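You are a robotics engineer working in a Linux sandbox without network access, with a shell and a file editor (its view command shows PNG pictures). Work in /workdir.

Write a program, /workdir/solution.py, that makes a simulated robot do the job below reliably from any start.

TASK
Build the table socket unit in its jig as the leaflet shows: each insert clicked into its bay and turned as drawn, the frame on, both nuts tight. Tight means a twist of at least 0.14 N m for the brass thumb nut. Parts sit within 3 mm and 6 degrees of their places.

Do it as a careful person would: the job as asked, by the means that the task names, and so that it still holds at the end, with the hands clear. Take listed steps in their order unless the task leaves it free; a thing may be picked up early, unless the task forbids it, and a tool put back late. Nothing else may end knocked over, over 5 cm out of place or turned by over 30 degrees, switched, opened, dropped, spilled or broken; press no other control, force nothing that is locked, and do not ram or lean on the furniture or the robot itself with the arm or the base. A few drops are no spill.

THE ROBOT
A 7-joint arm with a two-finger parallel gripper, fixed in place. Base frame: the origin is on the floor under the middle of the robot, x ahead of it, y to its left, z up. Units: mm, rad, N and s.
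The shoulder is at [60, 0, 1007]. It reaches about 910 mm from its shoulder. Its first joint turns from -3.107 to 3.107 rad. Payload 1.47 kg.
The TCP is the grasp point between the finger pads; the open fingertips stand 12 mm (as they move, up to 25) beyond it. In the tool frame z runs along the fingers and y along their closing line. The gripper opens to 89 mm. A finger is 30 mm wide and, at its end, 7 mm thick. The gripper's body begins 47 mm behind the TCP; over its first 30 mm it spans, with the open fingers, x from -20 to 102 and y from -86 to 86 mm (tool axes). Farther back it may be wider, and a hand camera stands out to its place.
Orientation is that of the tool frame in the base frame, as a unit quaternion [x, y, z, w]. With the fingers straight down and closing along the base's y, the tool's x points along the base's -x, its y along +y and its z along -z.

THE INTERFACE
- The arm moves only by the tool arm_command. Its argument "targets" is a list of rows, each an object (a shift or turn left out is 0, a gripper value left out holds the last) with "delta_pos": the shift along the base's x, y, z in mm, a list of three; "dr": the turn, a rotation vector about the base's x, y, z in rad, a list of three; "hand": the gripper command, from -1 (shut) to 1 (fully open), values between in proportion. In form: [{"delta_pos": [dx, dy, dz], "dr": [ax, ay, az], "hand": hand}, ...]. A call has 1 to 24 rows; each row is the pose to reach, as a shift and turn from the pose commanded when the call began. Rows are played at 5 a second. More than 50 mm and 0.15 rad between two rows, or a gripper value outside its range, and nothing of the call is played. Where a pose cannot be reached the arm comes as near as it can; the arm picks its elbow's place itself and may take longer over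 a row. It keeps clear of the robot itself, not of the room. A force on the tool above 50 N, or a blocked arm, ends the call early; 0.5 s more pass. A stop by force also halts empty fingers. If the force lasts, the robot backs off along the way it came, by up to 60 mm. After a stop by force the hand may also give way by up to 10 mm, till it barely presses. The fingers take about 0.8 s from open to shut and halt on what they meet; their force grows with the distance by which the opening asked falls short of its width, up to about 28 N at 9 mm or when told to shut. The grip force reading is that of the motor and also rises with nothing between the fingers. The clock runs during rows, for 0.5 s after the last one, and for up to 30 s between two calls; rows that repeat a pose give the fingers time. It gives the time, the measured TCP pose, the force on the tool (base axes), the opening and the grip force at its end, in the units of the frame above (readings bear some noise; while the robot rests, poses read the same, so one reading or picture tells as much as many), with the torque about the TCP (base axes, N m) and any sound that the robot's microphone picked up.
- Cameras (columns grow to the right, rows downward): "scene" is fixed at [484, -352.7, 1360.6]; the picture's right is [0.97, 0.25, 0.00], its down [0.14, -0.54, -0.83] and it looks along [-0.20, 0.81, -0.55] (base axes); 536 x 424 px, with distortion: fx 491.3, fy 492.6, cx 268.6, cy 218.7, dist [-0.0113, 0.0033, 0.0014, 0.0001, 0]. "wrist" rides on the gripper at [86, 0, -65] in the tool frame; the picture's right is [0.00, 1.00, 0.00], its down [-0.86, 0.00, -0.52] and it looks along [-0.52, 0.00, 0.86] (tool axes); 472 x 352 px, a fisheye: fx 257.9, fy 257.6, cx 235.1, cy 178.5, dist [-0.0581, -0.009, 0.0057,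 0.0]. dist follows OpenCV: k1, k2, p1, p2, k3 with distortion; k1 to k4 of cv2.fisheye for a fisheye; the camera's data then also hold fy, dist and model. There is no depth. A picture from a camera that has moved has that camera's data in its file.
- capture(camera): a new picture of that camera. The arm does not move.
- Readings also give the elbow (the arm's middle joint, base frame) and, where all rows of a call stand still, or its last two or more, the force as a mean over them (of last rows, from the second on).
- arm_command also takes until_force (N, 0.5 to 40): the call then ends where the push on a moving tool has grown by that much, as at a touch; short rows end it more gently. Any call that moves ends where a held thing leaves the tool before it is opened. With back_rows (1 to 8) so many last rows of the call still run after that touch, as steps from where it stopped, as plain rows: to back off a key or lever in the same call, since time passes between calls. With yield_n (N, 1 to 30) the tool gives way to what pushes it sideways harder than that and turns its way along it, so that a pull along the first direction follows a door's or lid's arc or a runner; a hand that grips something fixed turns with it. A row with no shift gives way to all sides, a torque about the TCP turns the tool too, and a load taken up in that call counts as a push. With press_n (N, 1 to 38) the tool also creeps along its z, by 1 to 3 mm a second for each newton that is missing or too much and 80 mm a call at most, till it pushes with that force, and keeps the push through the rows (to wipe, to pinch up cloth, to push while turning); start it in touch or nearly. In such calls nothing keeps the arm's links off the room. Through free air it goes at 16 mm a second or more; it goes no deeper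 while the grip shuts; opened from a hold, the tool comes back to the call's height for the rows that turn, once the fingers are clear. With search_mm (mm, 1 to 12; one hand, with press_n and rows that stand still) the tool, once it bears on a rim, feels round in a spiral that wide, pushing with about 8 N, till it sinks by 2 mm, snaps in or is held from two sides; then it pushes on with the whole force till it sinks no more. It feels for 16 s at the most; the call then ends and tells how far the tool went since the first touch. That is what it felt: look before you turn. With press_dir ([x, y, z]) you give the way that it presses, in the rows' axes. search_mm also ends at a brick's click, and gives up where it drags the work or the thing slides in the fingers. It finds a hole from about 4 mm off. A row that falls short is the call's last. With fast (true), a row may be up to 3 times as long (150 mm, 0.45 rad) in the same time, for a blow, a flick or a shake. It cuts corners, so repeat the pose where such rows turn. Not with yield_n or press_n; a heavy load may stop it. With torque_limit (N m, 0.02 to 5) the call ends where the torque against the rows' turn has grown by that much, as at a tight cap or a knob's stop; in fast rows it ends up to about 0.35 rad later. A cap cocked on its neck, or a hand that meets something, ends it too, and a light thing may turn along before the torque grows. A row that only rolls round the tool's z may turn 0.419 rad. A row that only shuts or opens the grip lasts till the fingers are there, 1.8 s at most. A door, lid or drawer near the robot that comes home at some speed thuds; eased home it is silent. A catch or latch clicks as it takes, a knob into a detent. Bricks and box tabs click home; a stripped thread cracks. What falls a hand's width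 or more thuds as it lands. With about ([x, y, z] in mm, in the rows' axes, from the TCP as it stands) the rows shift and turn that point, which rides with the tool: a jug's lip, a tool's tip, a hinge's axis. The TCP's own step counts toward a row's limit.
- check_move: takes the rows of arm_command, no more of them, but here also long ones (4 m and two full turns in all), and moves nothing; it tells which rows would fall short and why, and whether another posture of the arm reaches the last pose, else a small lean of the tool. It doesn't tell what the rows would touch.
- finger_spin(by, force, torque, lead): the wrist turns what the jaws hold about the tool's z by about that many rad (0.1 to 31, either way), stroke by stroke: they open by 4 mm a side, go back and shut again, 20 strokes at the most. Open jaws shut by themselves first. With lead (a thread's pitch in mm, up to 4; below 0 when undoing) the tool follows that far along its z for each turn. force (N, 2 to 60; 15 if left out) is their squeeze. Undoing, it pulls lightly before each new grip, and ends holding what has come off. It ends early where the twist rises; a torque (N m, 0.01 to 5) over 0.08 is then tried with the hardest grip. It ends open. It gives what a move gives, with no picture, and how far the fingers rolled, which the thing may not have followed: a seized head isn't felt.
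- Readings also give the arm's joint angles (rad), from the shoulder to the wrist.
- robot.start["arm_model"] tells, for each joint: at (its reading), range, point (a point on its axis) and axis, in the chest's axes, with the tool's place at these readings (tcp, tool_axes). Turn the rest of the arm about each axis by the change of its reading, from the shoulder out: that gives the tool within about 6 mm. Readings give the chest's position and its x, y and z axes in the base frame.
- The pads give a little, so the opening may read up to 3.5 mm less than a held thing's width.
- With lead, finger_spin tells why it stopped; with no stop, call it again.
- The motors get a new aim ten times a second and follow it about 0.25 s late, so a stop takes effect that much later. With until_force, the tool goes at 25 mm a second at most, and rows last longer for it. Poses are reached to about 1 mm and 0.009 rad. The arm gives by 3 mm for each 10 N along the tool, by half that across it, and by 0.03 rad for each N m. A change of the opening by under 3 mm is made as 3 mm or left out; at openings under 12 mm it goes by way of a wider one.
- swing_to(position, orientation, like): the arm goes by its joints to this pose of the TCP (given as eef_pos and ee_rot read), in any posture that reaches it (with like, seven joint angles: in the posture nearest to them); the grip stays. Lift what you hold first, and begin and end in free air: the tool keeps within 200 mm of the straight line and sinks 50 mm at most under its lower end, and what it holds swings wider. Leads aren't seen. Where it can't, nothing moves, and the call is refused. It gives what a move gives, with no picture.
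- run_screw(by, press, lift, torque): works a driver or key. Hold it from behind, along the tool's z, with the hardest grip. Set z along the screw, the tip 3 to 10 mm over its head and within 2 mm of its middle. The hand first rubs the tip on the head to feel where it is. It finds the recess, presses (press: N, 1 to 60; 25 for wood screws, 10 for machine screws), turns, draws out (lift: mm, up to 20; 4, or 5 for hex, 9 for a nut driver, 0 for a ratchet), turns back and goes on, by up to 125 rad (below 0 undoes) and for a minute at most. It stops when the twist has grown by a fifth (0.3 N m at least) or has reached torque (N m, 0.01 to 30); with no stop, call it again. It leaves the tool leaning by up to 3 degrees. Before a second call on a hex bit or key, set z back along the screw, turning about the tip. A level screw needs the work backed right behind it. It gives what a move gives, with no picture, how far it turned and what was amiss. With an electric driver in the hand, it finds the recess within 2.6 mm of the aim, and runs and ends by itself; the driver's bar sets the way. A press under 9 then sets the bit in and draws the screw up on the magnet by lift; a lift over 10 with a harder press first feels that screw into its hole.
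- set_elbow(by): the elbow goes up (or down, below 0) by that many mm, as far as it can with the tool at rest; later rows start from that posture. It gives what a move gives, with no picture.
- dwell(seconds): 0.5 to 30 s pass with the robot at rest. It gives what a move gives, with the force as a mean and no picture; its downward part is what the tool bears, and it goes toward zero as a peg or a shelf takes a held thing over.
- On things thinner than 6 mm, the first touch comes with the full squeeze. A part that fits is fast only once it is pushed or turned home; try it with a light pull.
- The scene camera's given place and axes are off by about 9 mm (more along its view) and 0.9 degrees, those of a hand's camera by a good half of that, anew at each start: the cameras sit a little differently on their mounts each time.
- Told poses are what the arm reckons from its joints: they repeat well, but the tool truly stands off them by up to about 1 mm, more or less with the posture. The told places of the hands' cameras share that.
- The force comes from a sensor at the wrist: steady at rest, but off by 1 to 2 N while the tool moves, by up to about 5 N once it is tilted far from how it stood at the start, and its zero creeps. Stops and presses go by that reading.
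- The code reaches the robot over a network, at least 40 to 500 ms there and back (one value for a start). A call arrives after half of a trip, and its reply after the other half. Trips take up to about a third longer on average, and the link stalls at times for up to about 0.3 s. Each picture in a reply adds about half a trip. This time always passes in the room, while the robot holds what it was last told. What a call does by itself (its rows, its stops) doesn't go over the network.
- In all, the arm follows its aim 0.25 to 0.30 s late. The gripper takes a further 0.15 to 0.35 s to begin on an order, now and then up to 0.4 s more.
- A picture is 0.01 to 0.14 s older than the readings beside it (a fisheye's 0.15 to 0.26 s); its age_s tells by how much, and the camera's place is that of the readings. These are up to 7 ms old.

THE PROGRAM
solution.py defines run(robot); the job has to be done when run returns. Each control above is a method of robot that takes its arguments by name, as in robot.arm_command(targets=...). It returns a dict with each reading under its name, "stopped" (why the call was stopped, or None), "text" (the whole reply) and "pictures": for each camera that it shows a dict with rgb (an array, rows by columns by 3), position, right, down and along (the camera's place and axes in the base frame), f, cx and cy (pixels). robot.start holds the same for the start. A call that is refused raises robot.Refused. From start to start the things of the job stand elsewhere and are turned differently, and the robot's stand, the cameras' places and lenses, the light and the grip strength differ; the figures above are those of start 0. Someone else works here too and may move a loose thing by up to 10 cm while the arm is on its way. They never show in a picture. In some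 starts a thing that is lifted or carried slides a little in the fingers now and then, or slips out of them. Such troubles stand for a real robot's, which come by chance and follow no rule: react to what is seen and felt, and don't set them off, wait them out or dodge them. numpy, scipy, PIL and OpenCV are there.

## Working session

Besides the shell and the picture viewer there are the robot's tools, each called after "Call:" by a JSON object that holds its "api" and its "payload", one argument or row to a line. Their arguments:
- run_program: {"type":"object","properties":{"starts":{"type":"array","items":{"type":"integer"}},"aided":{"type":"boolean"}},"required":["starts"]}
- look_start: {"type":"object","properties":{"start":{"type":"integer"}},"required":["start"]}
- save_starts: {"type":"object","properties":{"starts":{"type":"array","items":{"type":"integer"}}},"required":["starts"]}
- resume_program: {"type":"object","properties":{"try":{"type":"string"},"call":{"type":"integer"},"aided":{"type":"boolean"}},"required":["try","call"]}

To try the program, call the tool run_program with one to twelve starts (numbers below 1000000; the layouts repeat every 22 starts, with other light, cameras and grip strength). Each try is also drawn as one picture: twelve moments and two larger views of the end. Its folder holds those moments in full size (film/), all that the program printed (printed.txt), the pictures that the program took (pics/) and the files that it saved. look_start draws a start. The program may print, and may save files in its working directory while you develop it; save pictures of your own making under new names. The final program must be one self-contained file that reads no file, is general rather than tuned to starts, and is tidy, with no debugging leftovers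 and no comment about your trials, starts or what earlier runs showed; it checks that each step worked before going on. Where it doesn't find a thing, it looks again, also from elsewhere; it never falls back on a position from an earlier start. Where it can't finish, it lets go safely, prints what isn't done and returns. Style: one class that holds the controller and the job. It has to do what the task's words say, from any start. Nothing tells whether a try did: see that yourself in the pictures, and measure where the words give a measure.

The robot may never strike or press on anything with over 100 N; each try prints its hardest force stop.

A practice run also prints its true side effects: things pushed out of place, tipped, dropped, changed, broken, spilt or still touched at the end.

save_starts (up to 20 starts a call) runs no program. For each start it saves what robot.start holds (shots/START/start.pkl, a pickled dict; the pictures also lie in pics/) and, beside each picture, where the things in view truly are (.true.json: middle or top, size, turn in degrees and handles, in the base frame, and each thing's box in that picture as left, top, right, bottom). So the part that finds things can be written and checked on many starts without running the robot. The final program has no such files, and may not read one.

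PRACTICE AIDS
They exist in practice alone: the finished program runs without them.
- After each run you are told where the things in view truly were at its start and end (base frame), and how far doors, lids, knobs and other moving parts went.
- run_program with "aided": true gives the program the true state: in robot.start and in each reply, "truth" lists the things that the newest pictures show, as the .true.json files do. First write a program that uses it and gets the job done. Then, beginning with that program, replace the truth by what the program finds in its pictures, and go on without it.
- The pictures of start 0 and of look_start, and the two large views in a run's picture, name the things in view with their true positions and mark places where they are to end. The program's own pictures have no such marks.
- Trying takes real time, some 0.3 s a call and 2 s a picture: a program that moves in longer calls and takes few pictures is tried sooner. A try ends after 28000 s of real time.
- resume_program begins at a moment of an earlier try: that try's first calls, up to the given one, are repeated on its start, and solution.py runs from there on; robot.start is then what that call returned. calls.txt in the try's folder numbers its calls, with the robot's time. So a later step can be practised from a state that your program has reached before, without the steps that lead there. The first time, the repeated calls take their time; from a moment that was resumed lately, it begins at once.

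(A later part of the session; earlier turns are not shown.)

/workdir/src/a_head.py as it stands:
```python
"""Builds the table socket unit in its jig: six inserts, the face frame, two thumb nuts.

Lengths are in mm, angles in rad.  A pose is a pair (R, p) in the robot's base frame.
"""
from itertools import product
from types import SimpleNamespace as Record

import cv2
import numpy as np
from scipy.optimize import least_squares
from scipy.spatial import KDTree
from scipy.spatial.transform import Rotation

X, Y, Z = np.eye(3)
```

```bash
cd /workdir; ls; wc -l src/*.py dbg.py; cat build.sh; cat dbg.py
```

```text
__pycache__
build.sh
coarse.py
data.py
dbg.py
drops.py
ed.py
final.py
ik.py
inhand.py
kin.py
lg.sh
lib.py
mkdrop.py
mont.py
pics
runs
rv.py
shots
solution.py
src
st.sh
start0
t_cal.py
t_cal2.py
t_cal3.py
t_cal4.py
t_close.py
t_col.py
t_edge.py
t_face.py
t_find.py
t_hold.py
t_mask.py
t_nut.py
t_nut2.py
t_nut3.py
t_pre.py
t_sift.py
t_tint.py
tab.py
tmp
und.py
   14 src/a_head.py
   68 src/b_geom.py
  101 src/c2_hand.py
   94 src/c_shape.py
  164 src/d_view.py
  214 src/e_find.py
   96 src/f_grasp.py
  842 src/g_job.py
   69 dbg.py
 1662 total
#!/bin/bash
cd /workdir
cat src/a_head.py src/b_geom.py src/c_shape.py src/c2_hand.py src/d_view.py src/e_find.py src/f_grasp.py src/g_job.py > final.py
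if [ "$1" = final ]; then cp final.py solution.py; else cat final.py dbg.py > solution.py; fi
python -m py_compile solution.py && wc -l final.py
"""development wrapper: logs and saves pictures; appended to the program for practice runs only"""
import functools, pickle, time
np.set_printoptions(suppress=True, linewidth=220, precision=2)
_J = SocketUnitJob
_log = open('log.txt', 'w')
_depth = [0]
def _say(*a): print(' ' * _depth[0] + ' '.join(str(x) for x in a), file=_log, flush=True)
def _fmt(job, a):
    if isinstance(a, Record):
        if hasattr(a, 'name'): return a.name.split()[0]
        if hasattr(a, 'purpose'): return f'{a.purpose}{_fmt(job, a.stance)}o{a.opening}'
        return '.'
    if isinstance(a, np.ndarray) and a.shape == (5,):
        b = job.in_bench(a[:3]); return '(%.1f %.1f %.1f|%.1f %.1f)' % (*b, np.degrees(wrap(a[3] - bearing(job.bench[0][:, 0]))), np.degrees(a[4]))
    if isinstance(a, (float, np.floating)): return '%.2f' % a
    if isinstance(a, (list, tuple, np.ndarray)) or callable(a): return '.'
    return str(a)
def _part(job, part):
    if part.p is None: return part.name.split()[0] + ' None'
    R = job.bench[0].T @ part.R
    return '%s %s z%s y%s s%.2f' % (part.name.split()[0], job.in_bench(part.p).round(1), R[:, 2].round(2), R[:, 1].round(2), part.share)
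def _wrap(name):
    f = getattr(_J, name)
    @functools.wraps(f)
    def g(self, *a, **k):
        _depth[0] += 1
        try: r = f(self, *a, **k)
        finally: _depth[0] -= 1
        extra = ''
        if name in ('locate', 'search', 'study'): extra = _part(self, a[0]) + f' read={a[0].read}'
        if name == 'find_near': extra = _part(self, a[1])
        if name == 'identify': extra = '\n' + '\n'.join('      ' + _part(self, p) for p in a[1])
        if name == 'check_hold': extra = 'share %.2f pitch %.1f slide %s' % (self.last_hold[0], np.degrees(self.last_hold[1]), self.last_hold[2]) + f' load {self.held.load.p}'
        if name in ('measure_housing', 'find_jig', 'map_fixtures'): extra = f'{self.bench[1]} {np.degrees(bearing(self.bench[0][:, 0])):.2f} mount {self.mount[:3]} {np.degrees(self.mount[3:])} sense {self.sense} fixtures {len(self.fixtures)}'
        if name == 'map_fixtures' and self.fixtures: extra += f' {self.in_bench(self.fixtures[-2][1])}'
        if name in ('travel', 'feel_down', 'lower_into', 'pick', 'click_home', 'set_down', 'screw_nut'):
            l = self.reading; extra = f"at{_fmt(self, self.stance())} F{l['force']} w{l['grip_width']}" + (f" q{np.array(l['joint angles'])}" if name == 'travel' else '')
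        _say(f"[{self.robot.n} t{self.reading['clock']:.0f}]", name, *[_fmt(self, x) for x in a], '->', _fmt(self, r), extra)
        return r
    setattr(_J, name, g)
for _n in ('find_jig map_fixtures measure_housing identify search locate find_near pick set_down travel feel_down lower_into check_hold click_home '
           'touch screw_nut seat_frame seat_insert straighten_arm make_room let_go free_stance study').split() + list(globals().get('EXTRA', ())):
    if hasattr(_J, _n): _wrap(_n)
_look = _J.look
def _look2(self):
    v = _look(self)
    s = {k: x for k, x in self.__dict__.items() if k not in ('robot',)}
    s['reading'] = {k: x for k, x in self.reading.items() if k != 'pictures'}
    s['parts_'] = [(p.name, p.R, p.p, p.share, p.placed) for p in self.parts + [self.board]]
    s['doubt_'] = [(p.name, p.doubtful, p.absent) for p in self.parts]
    s['held_'] = self.held and (self.held.part.name, self.held.load.R, self.held.load.p, self.held.width)
    for k in ('parts', 'inserts', 'frame', 'nuts', 'board', 'held', 'arm'): s.pop(k, None)
    pic = dict(self.robot.last['pictures']['wrist'], position=v.place); pic['rgb'] = cv2.imencode('.png', pic['rgb'])[1]
    pickle.dump(dict(pic=pic, truth=self.robot.last.get('truth'), state=s), open('v%04d.pkl' % self.robot.n, 'wb'))
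    _say(f'[{self.robot.n}] look')
    return v
_J.look = _look2
class _Spy:
    def __init__(s, r): s.r, s.n, s.start, s.Refused = r, 0, r.start, r.Refused
    def __getattr__(s, name):
        def f(**k):
            s.last = getattr(s.r, name)(**k); s.n += 1
            t = [x for x in s.last['text'].split('\n') if x.split(':')[0] not in ('clock', 'eef_pos', 'ee_rot', 'force', 'mean force', 'moment', 'grip_width', 'finger_force', 'joint angles', 'elbow', 'chest position', 'chest axes', "joints allow a turn about the tool's z of")]
            if name != 'capture' and (t or 'press_n' in k): _say(f'   <{s.n} {name}>', s.last['eef_pos'], s.last['force'], s.last['grip_width'], [x[:170] for x in t])
            return s.last
        return f
def run(robot):
    t = time.process_time(); job = _J(_Spy(robot)); job.run()
    print('clock', job.reading['clock'], 'calls', job.robot.n, 'cpu', round(time.process_time() - t))
```

```bash
cd /workdir; cat src/a_head.py src/b_geom.py src/c_shape.py
```

```text
"""Builds the table socket unit in its jig: six inserts, the face frame, two thumb nuts.

Lengths are in mm, angles in rad.  A pose is a pair (R, p) in the robot's base frame.
"""
from itertools import product
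from types import SimpleNamespace as Record

import cv2
import numpy as np
from scipy.optimize import least_squares
from scipy.spatial import KDTree
from scipy.spatial.transform import Rotation

X, Y, Z = np.eye(3)


# ------------------------------------------------------------------ geometry

def unit(v):
    return v / (np.linalg.norm(v, axis=-1, keepdims=True) + 1e-12)


def wrap(angle):
    return (angle + np.pi) % (2 * np.pi) - np.pi


def bearing(v):
    return np.arctan2(v[..., 1], v[..., 0])


def spin(axis, angle):
    """Rotation matrices about one unit axis, for an angle or an array of angles."""
    k = np.cross(np.eye(3), axis)
    a = np.asarray(angle, float)[..., None, None]
    return np.eye(3) + np.sin(a) * k + (1 - np.cos(a)) * (k @ k)


def turned(vector):
    return Rotation.from_rotvec(vector).as_matrix()


def turn_of(R):
    return Rotation.from_matrix(R).as_rotvec()


def flipped(R):
    return np.swapaxes(R, -1, -2)


def apply(R, v):
    return (R @ np.asarray(v, float)[..., None])[..., 0]


def aligned(R, direction):
    """R turned the shortest way till its nearest axis lies along the direction."""
    along = direction @ R
    k = np.abs(along).argmax()
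    return turned(unit(np.cross(R[:, k] * np.sign(along[k]), direction)) * np.arccos(min(abs(along[k]), 1))) @ R


def is_level(R):
    return np.abs(R[2]).max() > np.cos(0.06)


def tool_axes(yaw, tilt=0.0):
    """Fingers down, the camera's side towards yaw; a tilt above 0 swings the camera to the top."""
    return spin(Z, yaw) @ spin(Y, -np.asarray(tilt)) @ np.diag([1.0, -1.0, -1.0])


def block(low, high, R=np.eye(3), p=np.zeros(3)):
    """An oriented box (axes, middle, half size) from two corners given in the pose (R, p)."""
    low, high = np.array(low, float), np.array(high, float)
    return R, p + R @ (low + high) / 2, np.abs(high - low) / 2


def gap_between(Ra, ca, ha, Rb, cb, hb):
    """How far oriented boxes are apart at least; below 0 they overlap.  Broadcasts."""
    a, b = np.broadcast_arrays(flipped(Ra), flipped(Rb))
    across = np.cross(a[..., :, None, :], b[..., None, :, :]).reshape(a.shape[:-2] + (9, 3))
    axes = np.concatenate([a, b, unit(across + 1e-6 * Z)], -2)
    reach = apply(np.abs(axes @ Ra), ha) + apply(np.abs(axes @ Rb), hb)
    return (np.abs(apply(axes, cb - ca)) - reach).max(-1)


# ------------------------------------------------------------------ outlines
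# An outline is an array of edge samples, each with five vectors: the point, the edge's
# direction, the normals of the two faces that meet there, and the way into the first face.
# With equal normals the edge is drawn on a face; a normal shorter than 1 marks a rounded side.

def edge(a, b, normal, other, inward, spacing=4.0):
    a, b = np.array(a, float), np.array(b, float)
    count = int(np.clip(np.linalg.norm(b - a) / spacing, 1, 30))
    return [[a + (b - a) * (k + 0.7) / (count + 0.4), unit(b - a), normal, other, inward]
            for k in range(count)]


def loop(corners, z, normal, sides=True, hole=False):
    """The rim of a level face, corners anticlockwise; a hole has the face on its outside."""
    samples = []
    for a, b in zip(corners, np.roll(corners, -1, 0)):
        inward = np.cross(Z, unit(np.append(b - a, 0))) * (-1 if hole else 1)
        samples += edge([*a, z], [*b, z], normal, -inward if sides else normal, inward)
    return samples


def rectangle(length, width):
    return np.array([[1, 1], [-1, 1], [-1, -1], [1, -1]]) * [length / 2, width / 2]


def circle(diameter, count=20):
    a = np.arange(count) * 2 * np.pi / count
    return np.stack([np.cos(a), np.sin(a)], 1) * diameter / 2 / np.cos(np.pi / count)


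def prism(corners, height, middle=0.0, foot=0.0, rounded=False):
    """An upright prism, its lower edges chamfered by foot."""
    top, bottom = middle + height / 2, middle - height / 2
    samples = loop(corners, top, Z) + loop(corners - foot * np.sign(corners), bottom, -Z)
    normals = np.cross(unit(np.pad(np.roll(corners, -1, 0) - corners, ((0, 0), (0, 1)))), Z)
    for corner, one, other in zip(corners, normals, np.roll(normals, 1, 0)):
        samples += edge([*corner, bottom + 2 * foot], [*corner, top], one,
                        other * (0.5 if rounded else 1), np.cross(Z, one))
    return samples


def make_shape(size, hue, outline, rests=(np.eye(3),), anchor=0.0, blob=None, hollow=False, marked=False):
    """hue: rows that grow, in log colour, from the bench to the thing.  rests: how it can lie.

    A search starts from a patch of the thing's colour, blob wide and anchor off its middle.
    """
    return Record(size=np.array(size, float), hue=np.array(hue, float), outline=np.array(outline, float),
                  rests=rests, anchor=anchor, blob=blob, hollow=hollow, marked=marked, grey=abs(np.sum(hue)) > 1)


def insert_shape(width, hue):
    outline = prism(rectangle(width, 45), 32, foot=1.5)
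    rests = [np.eye(3), spin(Y, np.pi / 2)]
    if width == 45:
        outline += loop(circle(38.5), 16, Z, sides=False, hole=True)
    else:
        rests.append(spin(X, np.pi / 2))
    return make_shape((width, 45, 32), hue, outline, rests, blob=width / 2 + 14, hollow=width == 45, marked=True)


DARK, LIGHT = -np.eye(3), np.eye(3)
RED, GREEN, BLUE = [X - Y, X - Z], [Y - X, Y - Z], [Z - X, Z - Y]
YELLOW, WOOD = [X - Z, [-1.4, 2.4, -1]], [X - Z, X - Y, Y - Z]

RIM = 39.0                      # top of the housing above the bench
STUD_X, STUD_TOP = 113.0, 62.0
SEATED_TOP = 51.0               # top of a clicked insert, and of the frame
NUT_START = 55.5                # underside of a nut that rests on the start of its thread
JIG = [((-158, -38, 0), (158, 38, 5.5)), ((-125.5, -28.5, 0), (125.5, 28.5, RIM)),
       ((-20, -35, 0), (20, 35, 20)), ((-135, -35, 0), (-107, 35, 25)), ((107, -35, 0), (135, 35, 25)),
       ((-116, -3, 0), (-110, 3, STUD_TOP)), ((110, -3, 0), (116, 3, STUD_TOP))]

# The leaflet's order: name, shape, and the bay's place along the housing, the orange mark on the left.
INSERTS = [('red mains insert', insert_shape(45, RED), 73.0),
           ('white mains insert', insert_shape(45, LIGHT), -73.0),
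           ('blue network insert', insert_shape(22, BLUE), -12.3),
           ('black charging insert', insert_shape(22, DARK), -36.9),
           ('green audio insert', insert_shape(22, GREEN), 36.9),
           ('yellow video insert', insert_shape(22, YELLOW), 12.3)]
FRAME = make_shape((252, 58, 12), DARK, prism(rectangle(252, 58), 12)
                   + loop(rectangle(191.5, 46), 6, Z, hole=True) + loop(rectangle(191.5, 46), -6, -Z, hole=True),
                   anchor=111.0, blob=24.0)
NUT_HEAD = 2.75                 # middle of the knurled head over the nut's own; the collar is under it
NUT = make_shape((22, 22, 14), YELLOW, prism(circle(21.5), 8.5, middle=NUT_HEAD, rounded=True)
                 + loop(circle(5.2, 15), 7, Z, sides=False, hole=True) + loop(circle(12.8, 9), -7, -Z, sides=False)
                 + loop(circle(6.2, 15), -7, -Z, sides=False, hole=True),
                 spin(X, np.radians([0, 180, 90, -90])), blob=14.0)
BOARD = make_shape((110, 50, 8), WOOD, prism(rectangle(110, 50), 8), anchor=30.0, blob=36.0)
BAYS = make_shape((191.6, 46.3, 0), LIGHT, loop(rectangle(191.6, 46.3), RIM - 1.5, Z, sides=False, hole=True))
LEAN = np.array([0.0, 0.47, 0.883])
LEAFLET = make_shape((420, 193, 265), LIGHT, edge(-210 * X, 210 * X, Z, Z, LEAN) + [
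    s for side in (X, -X) for s in edge(210 * side, 210 * side + 120 * LEAN, Z, Z, -side, 8.0)])
```

```bash
cd /workdir; cat src/c2_hand.py src/d_view.py
```

```text
# ------------------------------------------------------------------ the hand

CAMERA_SEAT = np.array([86.0, 0.0, -65.0])
OPEN = 88.8


def finger_reach(opening):
    """How far the fingertips stand beyond the TCP."""
    return np.interp(opening, (0, 21.6, 30.8, 44.8, 57.6, 70.8, OPEN), (24.4, 25.2, 24.9, 23.5, 21.5, 18.5, 12.4))


def finger_boxes(opening):
    tip, y = finger_reach(opening), opening / 2
    return [block((-half, side * y, top), (half, side * (y + thick), bottom)) for side in (1, -1)
            for half, thick, top, bottom in ((15.5, 9.5, tip - 12, tip), (16, 14, tip - 24, tip - 12),
                                             (17, 19, tip - 45, tip - 24), (22, 44, -60, tip - 45))]


def hand_boxes(opening):
    """Boxes round the fingers, the gripper's body, its camera and the flange, in tool axes."""
    return finger_boxes(opening) + [
        block((-24, -58, -77), (40, 58, -42)), block((-42, -60, -150), (42, 60, -77)),
        block((66, -22, -100), (106, 22, -50)), block((30, -22, -146), (115, 22, -67)),
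        block((-64, -25, -146), (-30, 25, -72)), block((-58, -58, -305), (58, 58, -150))]


# A stance is the tool's pose with its closing line level: x, y, z, yaw, tilt.

def pose_of(stance):
    return tool_axes(stance[..., 3], stance[..., 4]), stance[..., :3]


def stance_of(R, p):
    yaw = np.arctan2(R[0, 1], -R[1, 1])
    return np.array([*p, yaw, np.arctan2(R[:, 2] @ spin(Z, yaw)[:, 0], -R[2, 2])])


def raised(stance, by):
    return stance + np.multiply.outer(by, [0, 0, 1, 0, 0])


def between(keys, step, turn=0.12):
    """Evenly spaced stances along straight legs through the keys, the first left out."""
    legs = []
    for a, b in zip(keys, keys[1:]):
        count = max(np.linalg.norm((b - a)[:3]) / step, np.linalg.norm((b - a)[3:]) / turn, 1)
        legs.append(np.linspace(a, b, int(np.ceil(count)) + 1)[1:])
    return np.concatenate(legs)


def clearance(R, p, boxes, obstacles, enough=12.0):
    """For many tool poses: the least gap between boxes that ride with the tool and the obstacles."""
    own, middle, half = map(np.array, zip(*boxes))
    Rb, cb, hb = map(np.array, zip(*obstacles))
    centre = p[:, None] + middle @ flipped(R)
    outside = np.maximum(np.abs(apply(flipped(Rb), centre[:, :, None] - cb)) - hb, 0)
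    near = np.linalg.norm(outside, axis=-1) < np.linalg.norm(half, axis=-1)[:, None] + enough
    i, j, k = np.nonzero(near)
    least = np.full(len(p), enough)
    np.minimum.at(least, i, gap_between(R[i] @ own[j], centre[i, j], half[j], Rb[k], cb[k], hb[k]))
    return least


def make_arm(start):
    model, chest = start['arm_model'], np.array(start['chest axes'], float)
    origin = np.array(start['chest position'])
    return Record(at=np.array(model['at']), limits=np.array(model['range']),
                  points=model['point'] @ chest + origin, axes=unit(model['axis'] @ chest),
                  tcp=model['tcp'] @ chest + origin, tool=(model['tool_axes'] @ chest).T)


def forward(arm, joints):
    """For many postures: the tool's pose, and a point and the direction of each joint's axis."""
    R, shift, points, axes = np.tile(np.eye(3), (len(joints), 1, 1)), 0.0, [], []
    for point, axis, angle in zip(arm.points, arm.axes, (joints - arm.at).T):
        points.append(R @ point + shift)
        axes.append(R @ axis)
        R = R @ spin(axis, angle)
        shift = points[-1] - R @ point
    return R @ arm.tool, R @ arm.tcp + shift, np.stack(points, 1), np.stack(axes, 1)


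def postures(arm, stances):
    """Elbow-up joint angles for many stances, and how far they keep from limits (below 0: no way)."""
    R, p = pose_of(stances)
    joints = np.tile([0, 0.6, 0, 1.7, 0, 0.9, 0], (len(p), 1))
    joints[:, 0] = bearing(p - arm.points[0])
    joints[:, 6] = wrap(joints[:, 0] - stances[:, 3])
    used = [0, 1, 3, 4, 5, 6]
    for _ in range(25):
        Rn, pn, points, axes = forward(arm, joints)
        error = np.hstack([(p - pn) / 250, np.cross(Rn, R, axis=1).sum(2) / 2])
        slopes = np.concatenate([np.cross(axes, pn[:, None] - points) / 250, axes], 2)[:, used]
        step = np.linalg.solve(slopes @ flipped(slopes) + 0.003 * np.eye(6), slopes @ error[..., None])[..., 0]
        joints[:, used] += step * np.minimum(1, 0.3 / (np.abs(step).max(1, keepdims=True) + 1e-9))
        joints[:, 3] = np.maximum(joints[:, 3], 0.55)
    ease = np.min([(joints - arm.limits[:, 0]).min(1), (arm.limits[:, 1] - joints).min(1),
                   joints[:, 3] - 0.6, 1.8 - np.abs(joints[:, 4]), joints[:, 5] - 0.1], 0)
    return joints, np.where(np.linalg.norm(error, axis=1) < 0.004, ease, -1.0)


# ------------------------------------------------------------------ pictures

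MOUNT_SPREAD = [4, 4, 6, 0.008, 0.008, 0.008]


def make_view(picture):
    tone = cv2.GaussianBlur(picture['rgb'].astype(np.float32) + 12, (0, 0), 0.7)
    axes = np.array([picture['right'], picture['down'], picture['along']], float).T
    return Record(tone=tone, axes=axes, place=np.array(picture['position'], float),
                  focal=np.array([picture['f'], picture.get('fy', picture['f'])]),
                  centre=np.array([picture['cx'], picture['cy']]),
                  dist=np.pad(picture.get('dist', [0.0]), (0, 5)),
                  fisheye=picture.get('model') == 'fisheye', mount=np.zeros(6),
                  clear=np.ones(tone.shape[:2], np.float32))


def camera_pose(view):
    """The told pose of the camera, corrected by how it truly sits on its mount."""
    return view.axes @ turned(view.mount[3:]), view.place + view.axes @ view.mount[:3]


def project(view, points):
    R, p = camera_pose(view)
    local, k = (points - p) @ R, view.dist
    flat, depth = local[..., :2], local[..., 2:]
    if view.fisheye:
        radius = np.linalg.norm(flat, axis=-1, keepdims=True) + 1e-9
        angle = np.arctan2(radius, depth)
        s = np.minimum(angle * angle, 1.7)
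        flat = flat / radius * angle * (1 + s * (k[0] + s * (k[1] + s * (k[2] + s * k[3]))))
    else:
        flat = flat / np.maximum(depth, 1.0)
        s = np.minimum((flat * flat).sum(-1, keepdims=True), 1.5)
        flat = flat * (1 + s * (k[0] + s * (k[1] + s * k[4])))
    return flat * view.focal + view.centre


def sample(image, pixels):
    """The image at fractional pixels; 0 outside it."""
    flat = np.clip(pixels, -9, 9000).reshape(-1, 2).astype(np.float32)
    grid = np.pad(flat, ((0, 1000 - len(flat) % 1000), (0, 0))).reshape(-1, 1000, 2)
    values = cv2.remap(image, grid, None, cv2.INTER_LINEAR)
    return values.reshape(grid.size // 2, -1)[:len(flat)].reshape(pixels.shape[:-1] + image.shape[2:])


def trace(view, shape, R, p):
    """Where a shape's edge samples fall in a picture, for one pose or many.

    Gives the pixels, the picture direction across each edge into the thing, which samples
    face the camera, and the change of colour expected that way (0 where any will do).
    """
    point, along, one, other, inward = (shape.outline[:, k] @ flipped(R) for k in range(5))
    point = point + p[..., None, :]
    sight = unit(camera_pose(view)[1] - point)
    first, second = (one * sight).sum(-1), (other * sight).sum(-1)
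    drawn = (shape.outline[:, 2] * shape.outline[:, 3]).sum(-1) > 0.99
    sharp = np.linalg.norm(shape.outline[:, 3], axis=-1) > 0.9
    border = np.minimum(first, second) < 0.02
    into = np.where(drawn[:, None], inward, np.where((first > second)[..., None], -other, -one))
    pixels = project(view, point)
    across = unit(project(view, point + along) - pixels)[..., ::-1] * [1, -1]
    across *= np.sign(((project(view, point + into) - pixels) * across).sum(-1, keepdims=True))
    change = np.where(drawn[:, None], unit(np.ones(3)), border[..., None] * unit(shape.hue.sum(0)))
    return pixels, across, (np.maximum(first, second) > 0.02) & (border | sharp), change


def step_strength(slope, change):
    return np.where(change.any(-1), (slope * change).sum(-1), 0.6 * np.linalg.norm(slope, axis=-1))


def agreement(view, shape, R, p, slack):
    """For many poses: how well the outline meets the picture's edges, to within slack mm."""
    pixels, across, shows, change = trace(view, shape, R, p)
    step = max(1.3, slack * view.focal[0] / np.linalg.norm(p.reshape(-1, 3).mean(0) - view.place))
    inner, outer = sample(view.tone, pixels + across * step), sample(view.tone, pixels - across * step)
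    merit = np.tanh(step_strength((inner - outer) / (inner + outer + 1), change) / 0.12)
    return (merit * shows * sample(view.clear, pixels)).sum(-1) / np.maximum(shows.sum(-1), 1)


def edge_offsets(view, pixels, across, change, reach):
    """How far along `across` the nearest fitting step lies from each pixel, and its strength."""
    steps = np.arange(-reach - 1.5, reach + 1.6, 0.5)
    aside = across[:, None, None, ::-1] * [1, -1] * np.array([-1.2, 0, 1.2])[:, None]
    line = pixels[:, None, None] + across[:, None, None] * steps[:, None, None] + aside
    profile = sample(view.tone, line).mean(2)
    slope = (profile[:, 4:] - profile[:, :-4]) / (profile.mean(1, keepdims=True) + 1)
    strength = step_strength(slope, change[:, None])
    before, here, after = strength[:, :-2], strength[:, 1:-1], strength[:, 2:]
    merit = np.sqrt(np.maximum(here, 0)) * (here >= before) * (here > after)
    best = (merit * np.exp(-0.5 * (steps[3:-3] / reach) ** 2)).argmax(1)
    before, here, after, merit = (a[np.arange(len(best)), best] for a in (before, here, after, merit))
    shift = 0.25 * (after - before) / np.maximum(2 * here - before - after, 1e-6)
    return steps[3:-3][best] + np.clip(shift, -0.5, 0.5), merit ** 2 * (sample(view.clear, pixels) > 0.99)


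def fit(views, shape, R, p, spread, axes=np.eye(3), reaches=(6, 4, 3, 2, 2), mount=None):
    """Moves a pose till the outline lies on the pictures' edges.

    spread is how far the pose may be off, along and about `axes`.  With `mount`, the
    array that the views share, the camera's seat on the hand is fitted too.
    Gives the pose and the share of the outline that lies on an edge.
    """
    spread = np.array(list(spread) + ([] if mount is None else MOUNT_SPREAD))
    state = np.zeros(len(spread))
    if mount is not None:
        state[6:] = mount / spread[6:]

    def pose(s):
        if mount is not None:
            mount[:] = (s * spread)[6:]
        return turned(axes @ (s * spread)[3:6]) @ R, p + axes @ (s * spread)[:3]

    share = 0.0
    for reach in reaches:
        slopes, misses, weights, counts = [], [], [], []
        for view in views:
            pixels, across, shows, change = trace(view, shape, *pose(state))
            if shows.sum() < 6:
                continue
            miss, strength = edge_offsets(view, pixels[shows], across[shows], change[shows], reach)
            columns = []
            for nudge in np.eye(len(state)) * 0.01:
                Rn, pn = pose(state + nudge)
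                moved = project(view, shape.outline[shows, 0] @ Rn.T + pn) - pixels[shows]
                columns.append((moved * across[shows]).sum(1) * 100)
            slopes.append(np.array(columns).T)
            misses.append(miss)
            weights.append(strength ** 2 / (strength ** 2 + 0.05 ** 2))
            counts.append(np.where(change[shows].any(1), 1, 0.3)
                          * np.where(sample(view.clear, pixels[shows]) > 0.99, 1, 0.3))
        if not slopes:
            break
        slope, miss, weight, count = map(np.concatenate, (slopes, misses, weights, counts))
        step = np.zeros(len(state))
        for _ in range(5):
            trust = weight / (1 + ((miss - slope @ step) / (0.25 * reach)) ** 2)
            step = np.linalg.solve((slope.T * trust) @ slope + np.eye(len(state)),
                                   (slope.T * trust) @ miss - state)
        state += step
        share = float(np.average(weight * (np.abs(miss - slope @ step) < 1.2), weights=count))
    return (*pose(state), share)


def hides(eye, box, points):
    """Which of the points the box hides from the eye, or holds."""
    R, middle, half = box
    eye = (eye - middle) @ R
    ray = (points - middle) @ R - eye + 1e-9
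    ends = (np.array([-1, 1])[:, None, None] * half - eye) / ray
    enters, leaves = ends.min(0).max(-1), ends.max(0).min(-1)
    return (enters < np.minimum(leaves, 1)) & (leaves > 0)


def hide_fingers(view, R, p, opening):
    """Marks the fingers of the tool at (R, p), and the lens's dark corners, as not to be used."""
    rows, columns = np.indices(view.clear.shape)
    clear = (np.hypot(columns - view.centre[0], rows - view.centre[1]) < 0.96 * view.focal[0]).astype(np.uint8)
    corners = np.array(list(product((-1, 1), (-1, 0, 1), (-1, 1))))
    for _, middle, half in finger_boxes(opening):
        pixels = project(view, (middle + corners * (half + 0.7)) @ R.T + p)
        cv2.fillConvexPoly(clear, cv2.convexHull(pixels.round().astype(np.int32)), 0)
    view.clear = clear.astype(np.float32)
```

```bash
cd /workdir; cat src/e_find.py
```

```text
# ------------------------------------------------------------------ finding things

def height_of(shape, R):
    return np.abs(R[..., 2, :]) @ shape.size


def top_view(view, image, R, p, reach, cell):
    """The image laid out on the plane of the pose (R, p); also the cells' points."""
    ticks = np.arange(-reach, reach + cell / 2, cell)
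    points = p + ticks[None, :, None] * R[:, 0] + ticks[:, None, None] * R[:, 1]
    return sample(image, project(view, points)), points


def window_mean(image, cell, length, width, x=0.0, y=0.0):
    mean = cv2.blur(image, (int(length / cell) | 1, int(width / cell) | 1))
    return np.roll(mean, (-round(y / cell), -round(x / cell)), (0, 1))


def spot_jig(view, around, reach, cell=3.0):
    """The likeliest place of the long dark opening with its bright rim and the jig's blue ends."""
    tone = np.log(view.tone)
    blue = np.clip(((tone @ np.transpose(BLUE)).min(2) - 0.15) * 6, 0, 1).astype(np.float32)
    light, points = top_view(view, tone.mean(2) * view.clear, np.eye(3), around + RIM * Z, reach, cell)
    light[light < 2] = np.median(tone)
    blue = top_view(view, blue, np.eye(3), around + 15 * Z, reach, cell)[0]
    middle, best = (len(light) - 1) / 2, (0.0, 0.0, around)
    for degrees in range(0, 180, 3):
        turn = cv2.getRotationMatrix2D((middle, middle), degrees, 1)
        grey, ends = (cv2.warpAffine(image, turn, image.shape, borderMode=cv2.BORDER_REPLICATE)
                      for image in (light, blue))
        rim = np.min([window_mean(grey, cell, *w) for w in
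                      ((20, 46, 111, 0), (20, 46, -111, 0), (184, 8, 0, 28), (184, 8, 0, -28))], 0)
        blocks = window_mean(ends, cell, 36, 90, 122) + window_mean(ends, cell, 36, 90, -122)
        score = np.tanh(rim - window_mean(grey, cell, 184, 38)) * (0.3 + np.minimum(blocks / 0.1, 1))
        row, column = np.unravel_index(score.argmax(), score.shape)
        if score[row, column] > best[0]:
            yaw = np.radians(degrees)
            best = (score[row, column], yaw, around + spin(Z, yaw) @ (points[row, column] - around) * [1, 1, 0])
    return best


def trace_housing(view, R, p):
    """The pose in which this one picture, with the camera's seat as it is believed, shows the opening."""
    thin = Record(outline=BAYS.outline[::2], hue=BAYS.hue)
    grid = np.array(list(product(range(-21, 22, 3), range(-21, 22, 3), range(-24, 25, 6), (-0.025, 0, 0.025))))
    Rs, ps = R @ spin(Z, grid[:, 3]), p + grid[:, :3] @ R.T
    k = agreement(view, thin, Rs, ps, 2.5).argmax()
    return fit([view], BAYS, Rs[k], ps[k], (5, 5, 5, 0.02, 0.02, 0.03), R, (8, 5, 3, 2))


def calibrate(views, R, p, height_known, mount):
    """The housing's pose and the camera's seat (set in `mount`) that suit all pictures, and the share of edges."""
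    corners = np.pad(rectangle(*BAYS.size[:2]), ((0, 0), (0, 1))) + BAYS.outline[0, 0, 2] * Z
    traced = [(view, *trace_housing(view, R, p)) for view in views]
    seen = [(view, project(view, corners @ Rv.T + pv)) for view, Rv, pv, share in traced if share > 0.6]
    spread = np.array([20, 20, height_known, 0.05, *MOUNT_SPREAD])

    def pose(state):
        mount[:] = (state * spread)[4:]
        return spin(Z, state[3] * spread[3]) @ R, p + (state * spread)[:3]

    def misses(state):
        Rs, ps = pose(state)
        return np.concatenate([0.5 * state] + [(project(view, corners @ Rs.T + ps) - pixels).ravel()
                                               for view, pixels in seen])

    R, p = pose(least_squares(misses, np.zeros(10), loss='soft_l1', diff_step=1e-4).x)
    return fit(views, BAYS, R, p, (5, 5, height_known, 0.001, 0.001, 0.05), reaches=(4, 3, 2, 2), mount=mount)


def patches(view, shape, R, p, reach, cell=3.0):
    """Places on the bench where the thing's colour stands out from its surroundings, best first."""
    image = np.dstack([np.log(view.tone) @ shape.hue.T.astype(np.float32), view.clear])
    laid, points = top_view(view, image, R, p + shape.size.min() * 0.7 * Z, reach, cell)
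    mean = core = window_mean(laid, cell, shape.blob, shape.blob)
    if shape.hollow:
        core = window_mean(cv2.morphologyEx(laid, cv2.MORPH_CLOSE, np.ones((13, 13))), cell, 30, 30)
    contrasts = []
    for x, y in circle(2.0 * shape.blob + 22, 8):
        ring = np.roll(mean, (round(y / cell), round(x / cell)), (0, 1))
        contrasts.append(np.where(ring[..., -1] > 0.99, (core - ring)[..., :-1].min(2), 0.1))
    response = np.sort(contrasts, 0)[2:].mean(0) * (core[..., -1] > 0.99) * (np.sort(contrasts, 0)[2] > 0.03)
    peaks = (response == cv2.dilate(response, np.ones((9, 9)))) & (response > 0.1)
    return points[peaks][np.argsort(-response[peaks])]


def bare_bench(view):
    """Which pixels belong to wide, smooth stretches: the bench between the things on it."""
    tone = cv2.GaussianBlur(np.log(view.tone), (0, 0), 0.7)
    slope = np.hypot(*(cv2.Sobel(tone, -1, *way, scale=1 / 8) for way in ((1, 0), (0, 1)))).mean(2)
    _, labels, stats, _ = cv2.connectedComponentsWithStats((view.clear * (slope < 0.028)).astype(np.uint8), connectivity=4)
    areas = stats[:, cv2.CC_STAT_AREA] * (np.arange(len(stats)) > 0)
    return areas[labels] >= min(0.2 * areas.max(), 9000)


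def lumps(view, R, p, reach, cell=2.0):
    """Middles of the insert-sized things on the bench, whatever their colour."""
    laid, points = top_view(view, view.bare.astype(np.float32), R, p + 16 * Z, reach, cell)
    depth = cv2.distanceTransform((laid < 0.5).astype(np.uint8), cv2.DIST_L2, 5) * cell
    depth = cv2.GaussianBlur(depth, (0, 0), 2.0)
    return points[(depth == cv2.dilate(depth, np.ones((15, 15)))) & (depth > 8) & (depth < 38)]


def tints(view, points):
    """The picture's log colours at the points, against those of the bench."""
    return np.log((sample(view.tone, project(view, points)) + 1) / view.plain)


def in_hue(shape, tint):
    """Which tints have the thing's hue, or for a grey thing none."""
    return np.ptp(tint, axis=-1) < 0.23 if shape.grey else (tint @ shape.hue.T).min(-1) > 0.13


def has_colour(view, shape, R, p):
    inside = np.array(list(product((-0.4, -0.2, 0, 0.2, 0.4), repeat=3))) * shape.size
    return in_hue(shape, tints(view, inside @ R.T + p)).mean() > (0.6 if shape.grey else 0.25)


def may_be(view, shape, points):
    """Which of the points could, by the picture, lie in the thing."""
    tint, pixels = tints(view, points), project(view, points)
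    like = in_hue(shape, tint) & (sample(view.clear - view.bare, pixels) > 0.5)
    if shape.grey:
        like &= tint.mean(-1) > -0.4 if shape.hue.sum() > 0 else tint.mean(-1) < -0.25
    return like


def sift(views, shape, spots, guesses):
    """The pose, however it leans, that suits several pictures best, and its share of edges.

    Random poses are set on those spots that have the thing's colour; the better ones climb on.
    """
    rng, allowed = np.random.default_rng(len(spots)), KDTree(spots)
    thin = Record(outline=shape.outline[::1 + len(shape.outline) // 50], hue=shape.hue)
    skin = (thin.outline[:, 0] + 3 * thin.outline[:, 4])[::2]

    def merit(R, p, slack):
        astray = allowed.query(p + shape.anchor * R[:, :, 0])[0] > 4.5
        return np.mean([agreement(view, thin, R, p, slack) + may_be(view, shape, skin @ flipped(R) + p[:, None]).mean(1) / 2
                        for view in views], 0) - astray

    votes = sum(may_be(view, shape, spots).astype(int) for view in views)
    odds = 4.0 ** votes * (votes > 1) + 1e-9
    count = 40000 if shape.grey else 12000
    faces = np.array([np.eye(3), spin(X, np.pi / 2), spin(Y, np.pi / 2), spin(X, np.pi)])[:1 if shape.anchor else 4]
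    lean = rng.normal(size=(count, 3)) * [1, 1, 0] * rng.uniform(0, 0.6, (count, 1))
    R = turned(lean) @ spin(Z, rng.uniform(0, 2 * np.pi, count)) @ rng.choice(faces, count)
    p = rng.choice(spots, count, p=odds / odds.sum()) - shape.anchor * R[:, :, 0]
    for k, guess in enumerate(guesses):
        R[k], p[k] = guess[:2]
    score = merit(R, p, 4.0)
    levers = np.hypot(np.roll(shape.size, 1), np.roll(shape.size, 2)) / 2
    for keep, step in ((300, 4), (200, 4), (120, 3), (80, 3), (50, 2), (30, 2), (20, 1.5), (12, 1), (6, 1)):
        best = np.argsort(-score)[:keep]
        jolts = rng.normal(size=(keep, 24, 6)) * step * np.linspace(0, 1, 24)[:, None] ** 0.5
        R = R[best, None] @ turned((jolts[..., 3:] / levers).reshape(-1, 3)).reshape(keep, -1, 3, 3)
        p = p[best, None] + jolts[..., :3]
        score = merit(R.reshape(-1, 3, 3), p.reshape(-1, 3), step + 0.5).reshape(keep, -1)
        R, p, score = (a[np.arange(keep), score.argmax(1)] for a in (R, p, score))
    R, p = np.concatenate([R, R @ faces[-1]]), np.concatenate([p, p + 2 * NUT_HEAD * (shape is NUT) * R[:, :, 2]])
    fits = [fit(views, shape, Rk, pk, (3, 3, 3, *(3 / levers)), Rk, (3, 2, 2)) for Rk, pk in zip(R, p)]
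    return max(fits, key=lambda found: merit(found[0][None], found[1][None], 1.0)[0] + found[2])


def fit_resting(view, shape, R, p, lift=0.3):
    """Fits a thing that lies flat, its height known to within lift."""
    return fit([view], shape, R, p, (4, 4, lift, 0.01 * lift, 0.01 * lift, 0.15), reaches=(5, 3, 2, 2))


def match(view, shape, patch, bench_height):
    """The pose in which the shape best explains the picture round a patch, and its share of edges."""
    thin = Record(outline=shape.outline[::1 + len(shape.outline) // 70], hue=shape.hue)
    coarse = np.array(list(product(range(-15, 16, 5), range(-15, 16, 5),
                                   range(0, 360, 4) if shape.anchor else range(0, 180, 12))))
    fine = np.array(list(product((-2, 0, 2), (-2, 0, 2), (-1.5, 0, 1.5) if shape.anchor else (-4, 0, 4))))

    def poses(grid, rest):
        R = spin(Z, np.radians(grid[:, 2])) @ rest
        p = patch + grid * [1, 1, 0] - shape.anchor * R[:, :, 0]
        p[:, 2] = bench_height + height_of(shape, rest) / 2
        return R, p

    fits = []
    for rest in shape.rests:
        likely = coarse[np.argsort(-agreement(view, thin, *poses(coarse, rest), 3.5))[:16]]
        R, p = poses((likely[:, None] + fine).reshape(-1, 3), rest)
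        k = agreement(view, thin, R, p, 1.8).argmax()
        fits.append(fit_resting(view, shape, R[k], p[k]))
    return max(fits, key=lambda found: found[2])


def mark_evidence(view, shape, R, p):
    """How clearly an insert's face shows its marks in this pose."""
    def tones(points):
        return np.log(sample(view.tone, project(view, np.array(points, float) @ R.T + p)) + 1)

    if not shape.hollow:
        label, *plain = (tones([[x, y, 16] for x in (-4, 0, 4)]).mean(0) for y in (17.3, 11.5, -17.3))
        return (label - np.maximum(*plain)).max()
    corners = tones([[x, y, 16] for x, y in rectangle(36, 36)]).mean()
    recess = tones([[x, y, 16] for x, y in circle(28, 8)]).mean(1).min()
    holes, between = (tones([9.5 * way - Z, -9.5 * way - Z]).mean(1).min() for way in (X, Y))
    return corners - recess + between - holes


def read_marks(views, shape, R, p):
    """Of the poses with the same outline, the one that the marks bear out; and whether they could."""
    turns = [spin(Z, a) for a in np.arange(0, 2 * np.pi, np.pi / 2 if shape.hollow else np.pi)]
    poses = [R @ over @ turn for over in (np.eye(3), spin(X, np.pi)) for turn in turns]
    evidence = [[mark_evidence(view, shape, pose, p) for view in views
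                 if pose[:, 2] @ unit(camera_pose(view)[1] - p - 16 * pose[:, 2]) > 0.25] for pose in poses]
    return poses[np.argmax([np.median(seen or 0.15) for seen in evidence])], any(evidence)
```

```bash
cd /workdir; cat src/f_grasp.py
```

```text
# ------------------------------------------------------------------ grasps
# purpose: 'fit' holds the part as it goes into the unit, 'tip' stands it up, 'shift' moves it.

TIP_TILTS = np.radians([-35.0, 55.0])
SHIFT_TILTS = np.radians([0, 12, -12, 22, -22, 32, -32, 42])
FINGER_ROOMS = (8.0, 5.0, 3.0)


def lowest_tip(tilt):
    """How high the middle of the fingertips has to stay for their lower corner to clear the ground."""
    return 2.7 + 15.5 * np.abs(np.sin(tilt))


def make_grasp(shape, R, p, yaw, tilt, tip, purpose, cost=0.0, later_tilt=None):
    """A grasp that brings the middle of the fingertips to `tip`, told from the part's middle."""
    axes = tool_axes(yaw, tilt)
    closing = np.abs(axes[:, 1] @ R)
    if shape is NUT:
        closing = np.array([np.hypot(*closing[:2]), 0, closing[2]])
    width = float(closing @ shape.size)
    stance = np.array([*(p + tip - axes[:, 2] * finger_reach(width)), yaw, tilt])
    cost += abs(tilt) * (purpose != 'tip') + 4 * np.arccos(min(closing.max(), 1))
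    return Record(stance=stance, width=width, purpose=purpose, cost=cost, later_tilt=later_tilt, opening=None)


def upright_grasps(shape, R, p, yaws, tilts, depths, offsets, purpose):
    """Grasps from above, the fingertips so deep under the top; the first depth and offset are best."""
    half = height_of(shape, R) / 2
    return [make_grasp(shape, R, p, yaw, tilt, offset * spin(Z, yaw)[:, 0] + max(half - depth, lowest_tip(tilt) - half) * Z,
                       purpose, abs(offset - offsets[0]) / 60 + abs(depth - depths[0]) / 12)
            for yaw, tilt, depth, offset in product(yaws, tilts, depths, offsets)]


def nut_grasps(R, p, yaws, tilt, purpose, later_tilt=None):
    """Low grasps, moved along so that the pads, however they slant, cover the nut's head."""
    head, grasps = NUT_HEAD * R[:, 2], []
    for yaw, offset, lift in product(yaws, range(-14, 15, 2), (0, 4) if purpose == 'shift' else (0,)):
        tip = head * [1, 1, 0] + offset * spin(Z, yaw)[:, 0] + (lowest_tip(tilt) + lift - height_of(NUT, R) / 2) * Z
        aside, _, beyond = (head + 2 * Z - tip) @ tool_axes(yaw, tilt)
        cover = min(-beyond, 15 - abs(aside), 5)
        if cover > 1.5:
            grasps.append(make_grasp(NUT, R, p, yaw, tilt, tip, purpose, abs(aside) / 40 - 0.3 * cover
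                                     + (later_tilt or 0), later_tilt))
    return grasps


def level_yaws(R):
    return bearing(R[:, np.abs(R[2]).argmin()]) + np.arange(4) * np.pi / 2


def fitting_grasps(shape, R, p):
    """Slim inserts across their width, the camera on the label's side; mains across their earth clips."""
    along, across = bearing(R[:, 0]), bearing(R[:, 1])
    if shape is NUT:
        return upright_grasps(shape, R, p, np.radians(np.arange(0, 360, 15)), [0], [10], [0], 'fit')
    if shape is FRAME:
        return upright_grasps(shape, R, p, [along, along + np.pi], [0], [10], [17, 5, 30, -10], 'fit')
    if shape.hollow:
        return upright_grasps(shape, R, p, [along, along + np.pi], [0], [10], [0], 'fit')
    return upright_grasps(shape, R, p, [across], [0], [9], [0], 'fit')


def tipping_grasps(shape, R, p):
    """Slanted grasps that turn a part by a right angle: its top up, or from below to the side."""
    rising = 2 if abs(R[2, 2]) < 0.5 else 0
    side, grasps = unit(R[:, rising] * [1, 1, 0]), []
    for (tilt, later), yaw in ((TIP_TILTS, bearing(side)), (TIP_TILTS[::-1], bearing(-side))):
        if shape is NUT:
            grasps += nut_grasps(R, p, [yaw] if rising else np.radians(np.arange(0, 360, 20)), tilt, 'tip', later)
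        else:
            up = max(-3.0, lowest_tip(tilt) + 0.5 - height_of(shape, R) / 2)
            out = max(-3.0, lowest_tip(later) + 0.5 - shape.size[rising] / 2)
            grasps.append(make_grasp(shape, R, p, yaw, tilt, up * Z + out * side, 'tip', 0, later))
    return grasps


def shifting_grasps(shape, R, p):
    """Any grasps that will do to move a part, however it lies."""
    if shape is NUT:
        yaws = np.radians(np.arange(0, 360, 20)) if abs(R[2, 2]) > 0.95 else level_yaws(R)
        return [grasp for tilt in SHIFT_TILTS for grasp in nut_grasps(R, p, yaws, tilt, 'shift')]
    if shape is not FRAME:
        return upright_grasps(shape, R, p, level_yaws(R), SHIFT_TILTS, [20, 15, 10, 7, 4.5], [0, 8, -8, 15, -15], 'shift')
    grasps = []
    for way, slant, offset in product((R[:, 0], -R[:, 0]), SHIFT_TILTS[:3], range(-105, 106, 15)):
        yaw, pitch = bearing(way), np.arcsin(way[2])
        down = tool_axes(yaw, pitch)[:, 2]
        tip = offset * way + (np.abs(down @ R) @ shape.size / 2 - lowest_tip(slant)) * down
        grasps.append(make_grasp(shape, R, p, yaw, pitch + slant, tip, 'shift', abs(offset) / 60))
    return grasps


def working_grasps(shape, R, p):
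    return fitting_grasps(shape, R, p) if R[2, 2] > 0.8 else tipping_grasps(shape, R, p)
```

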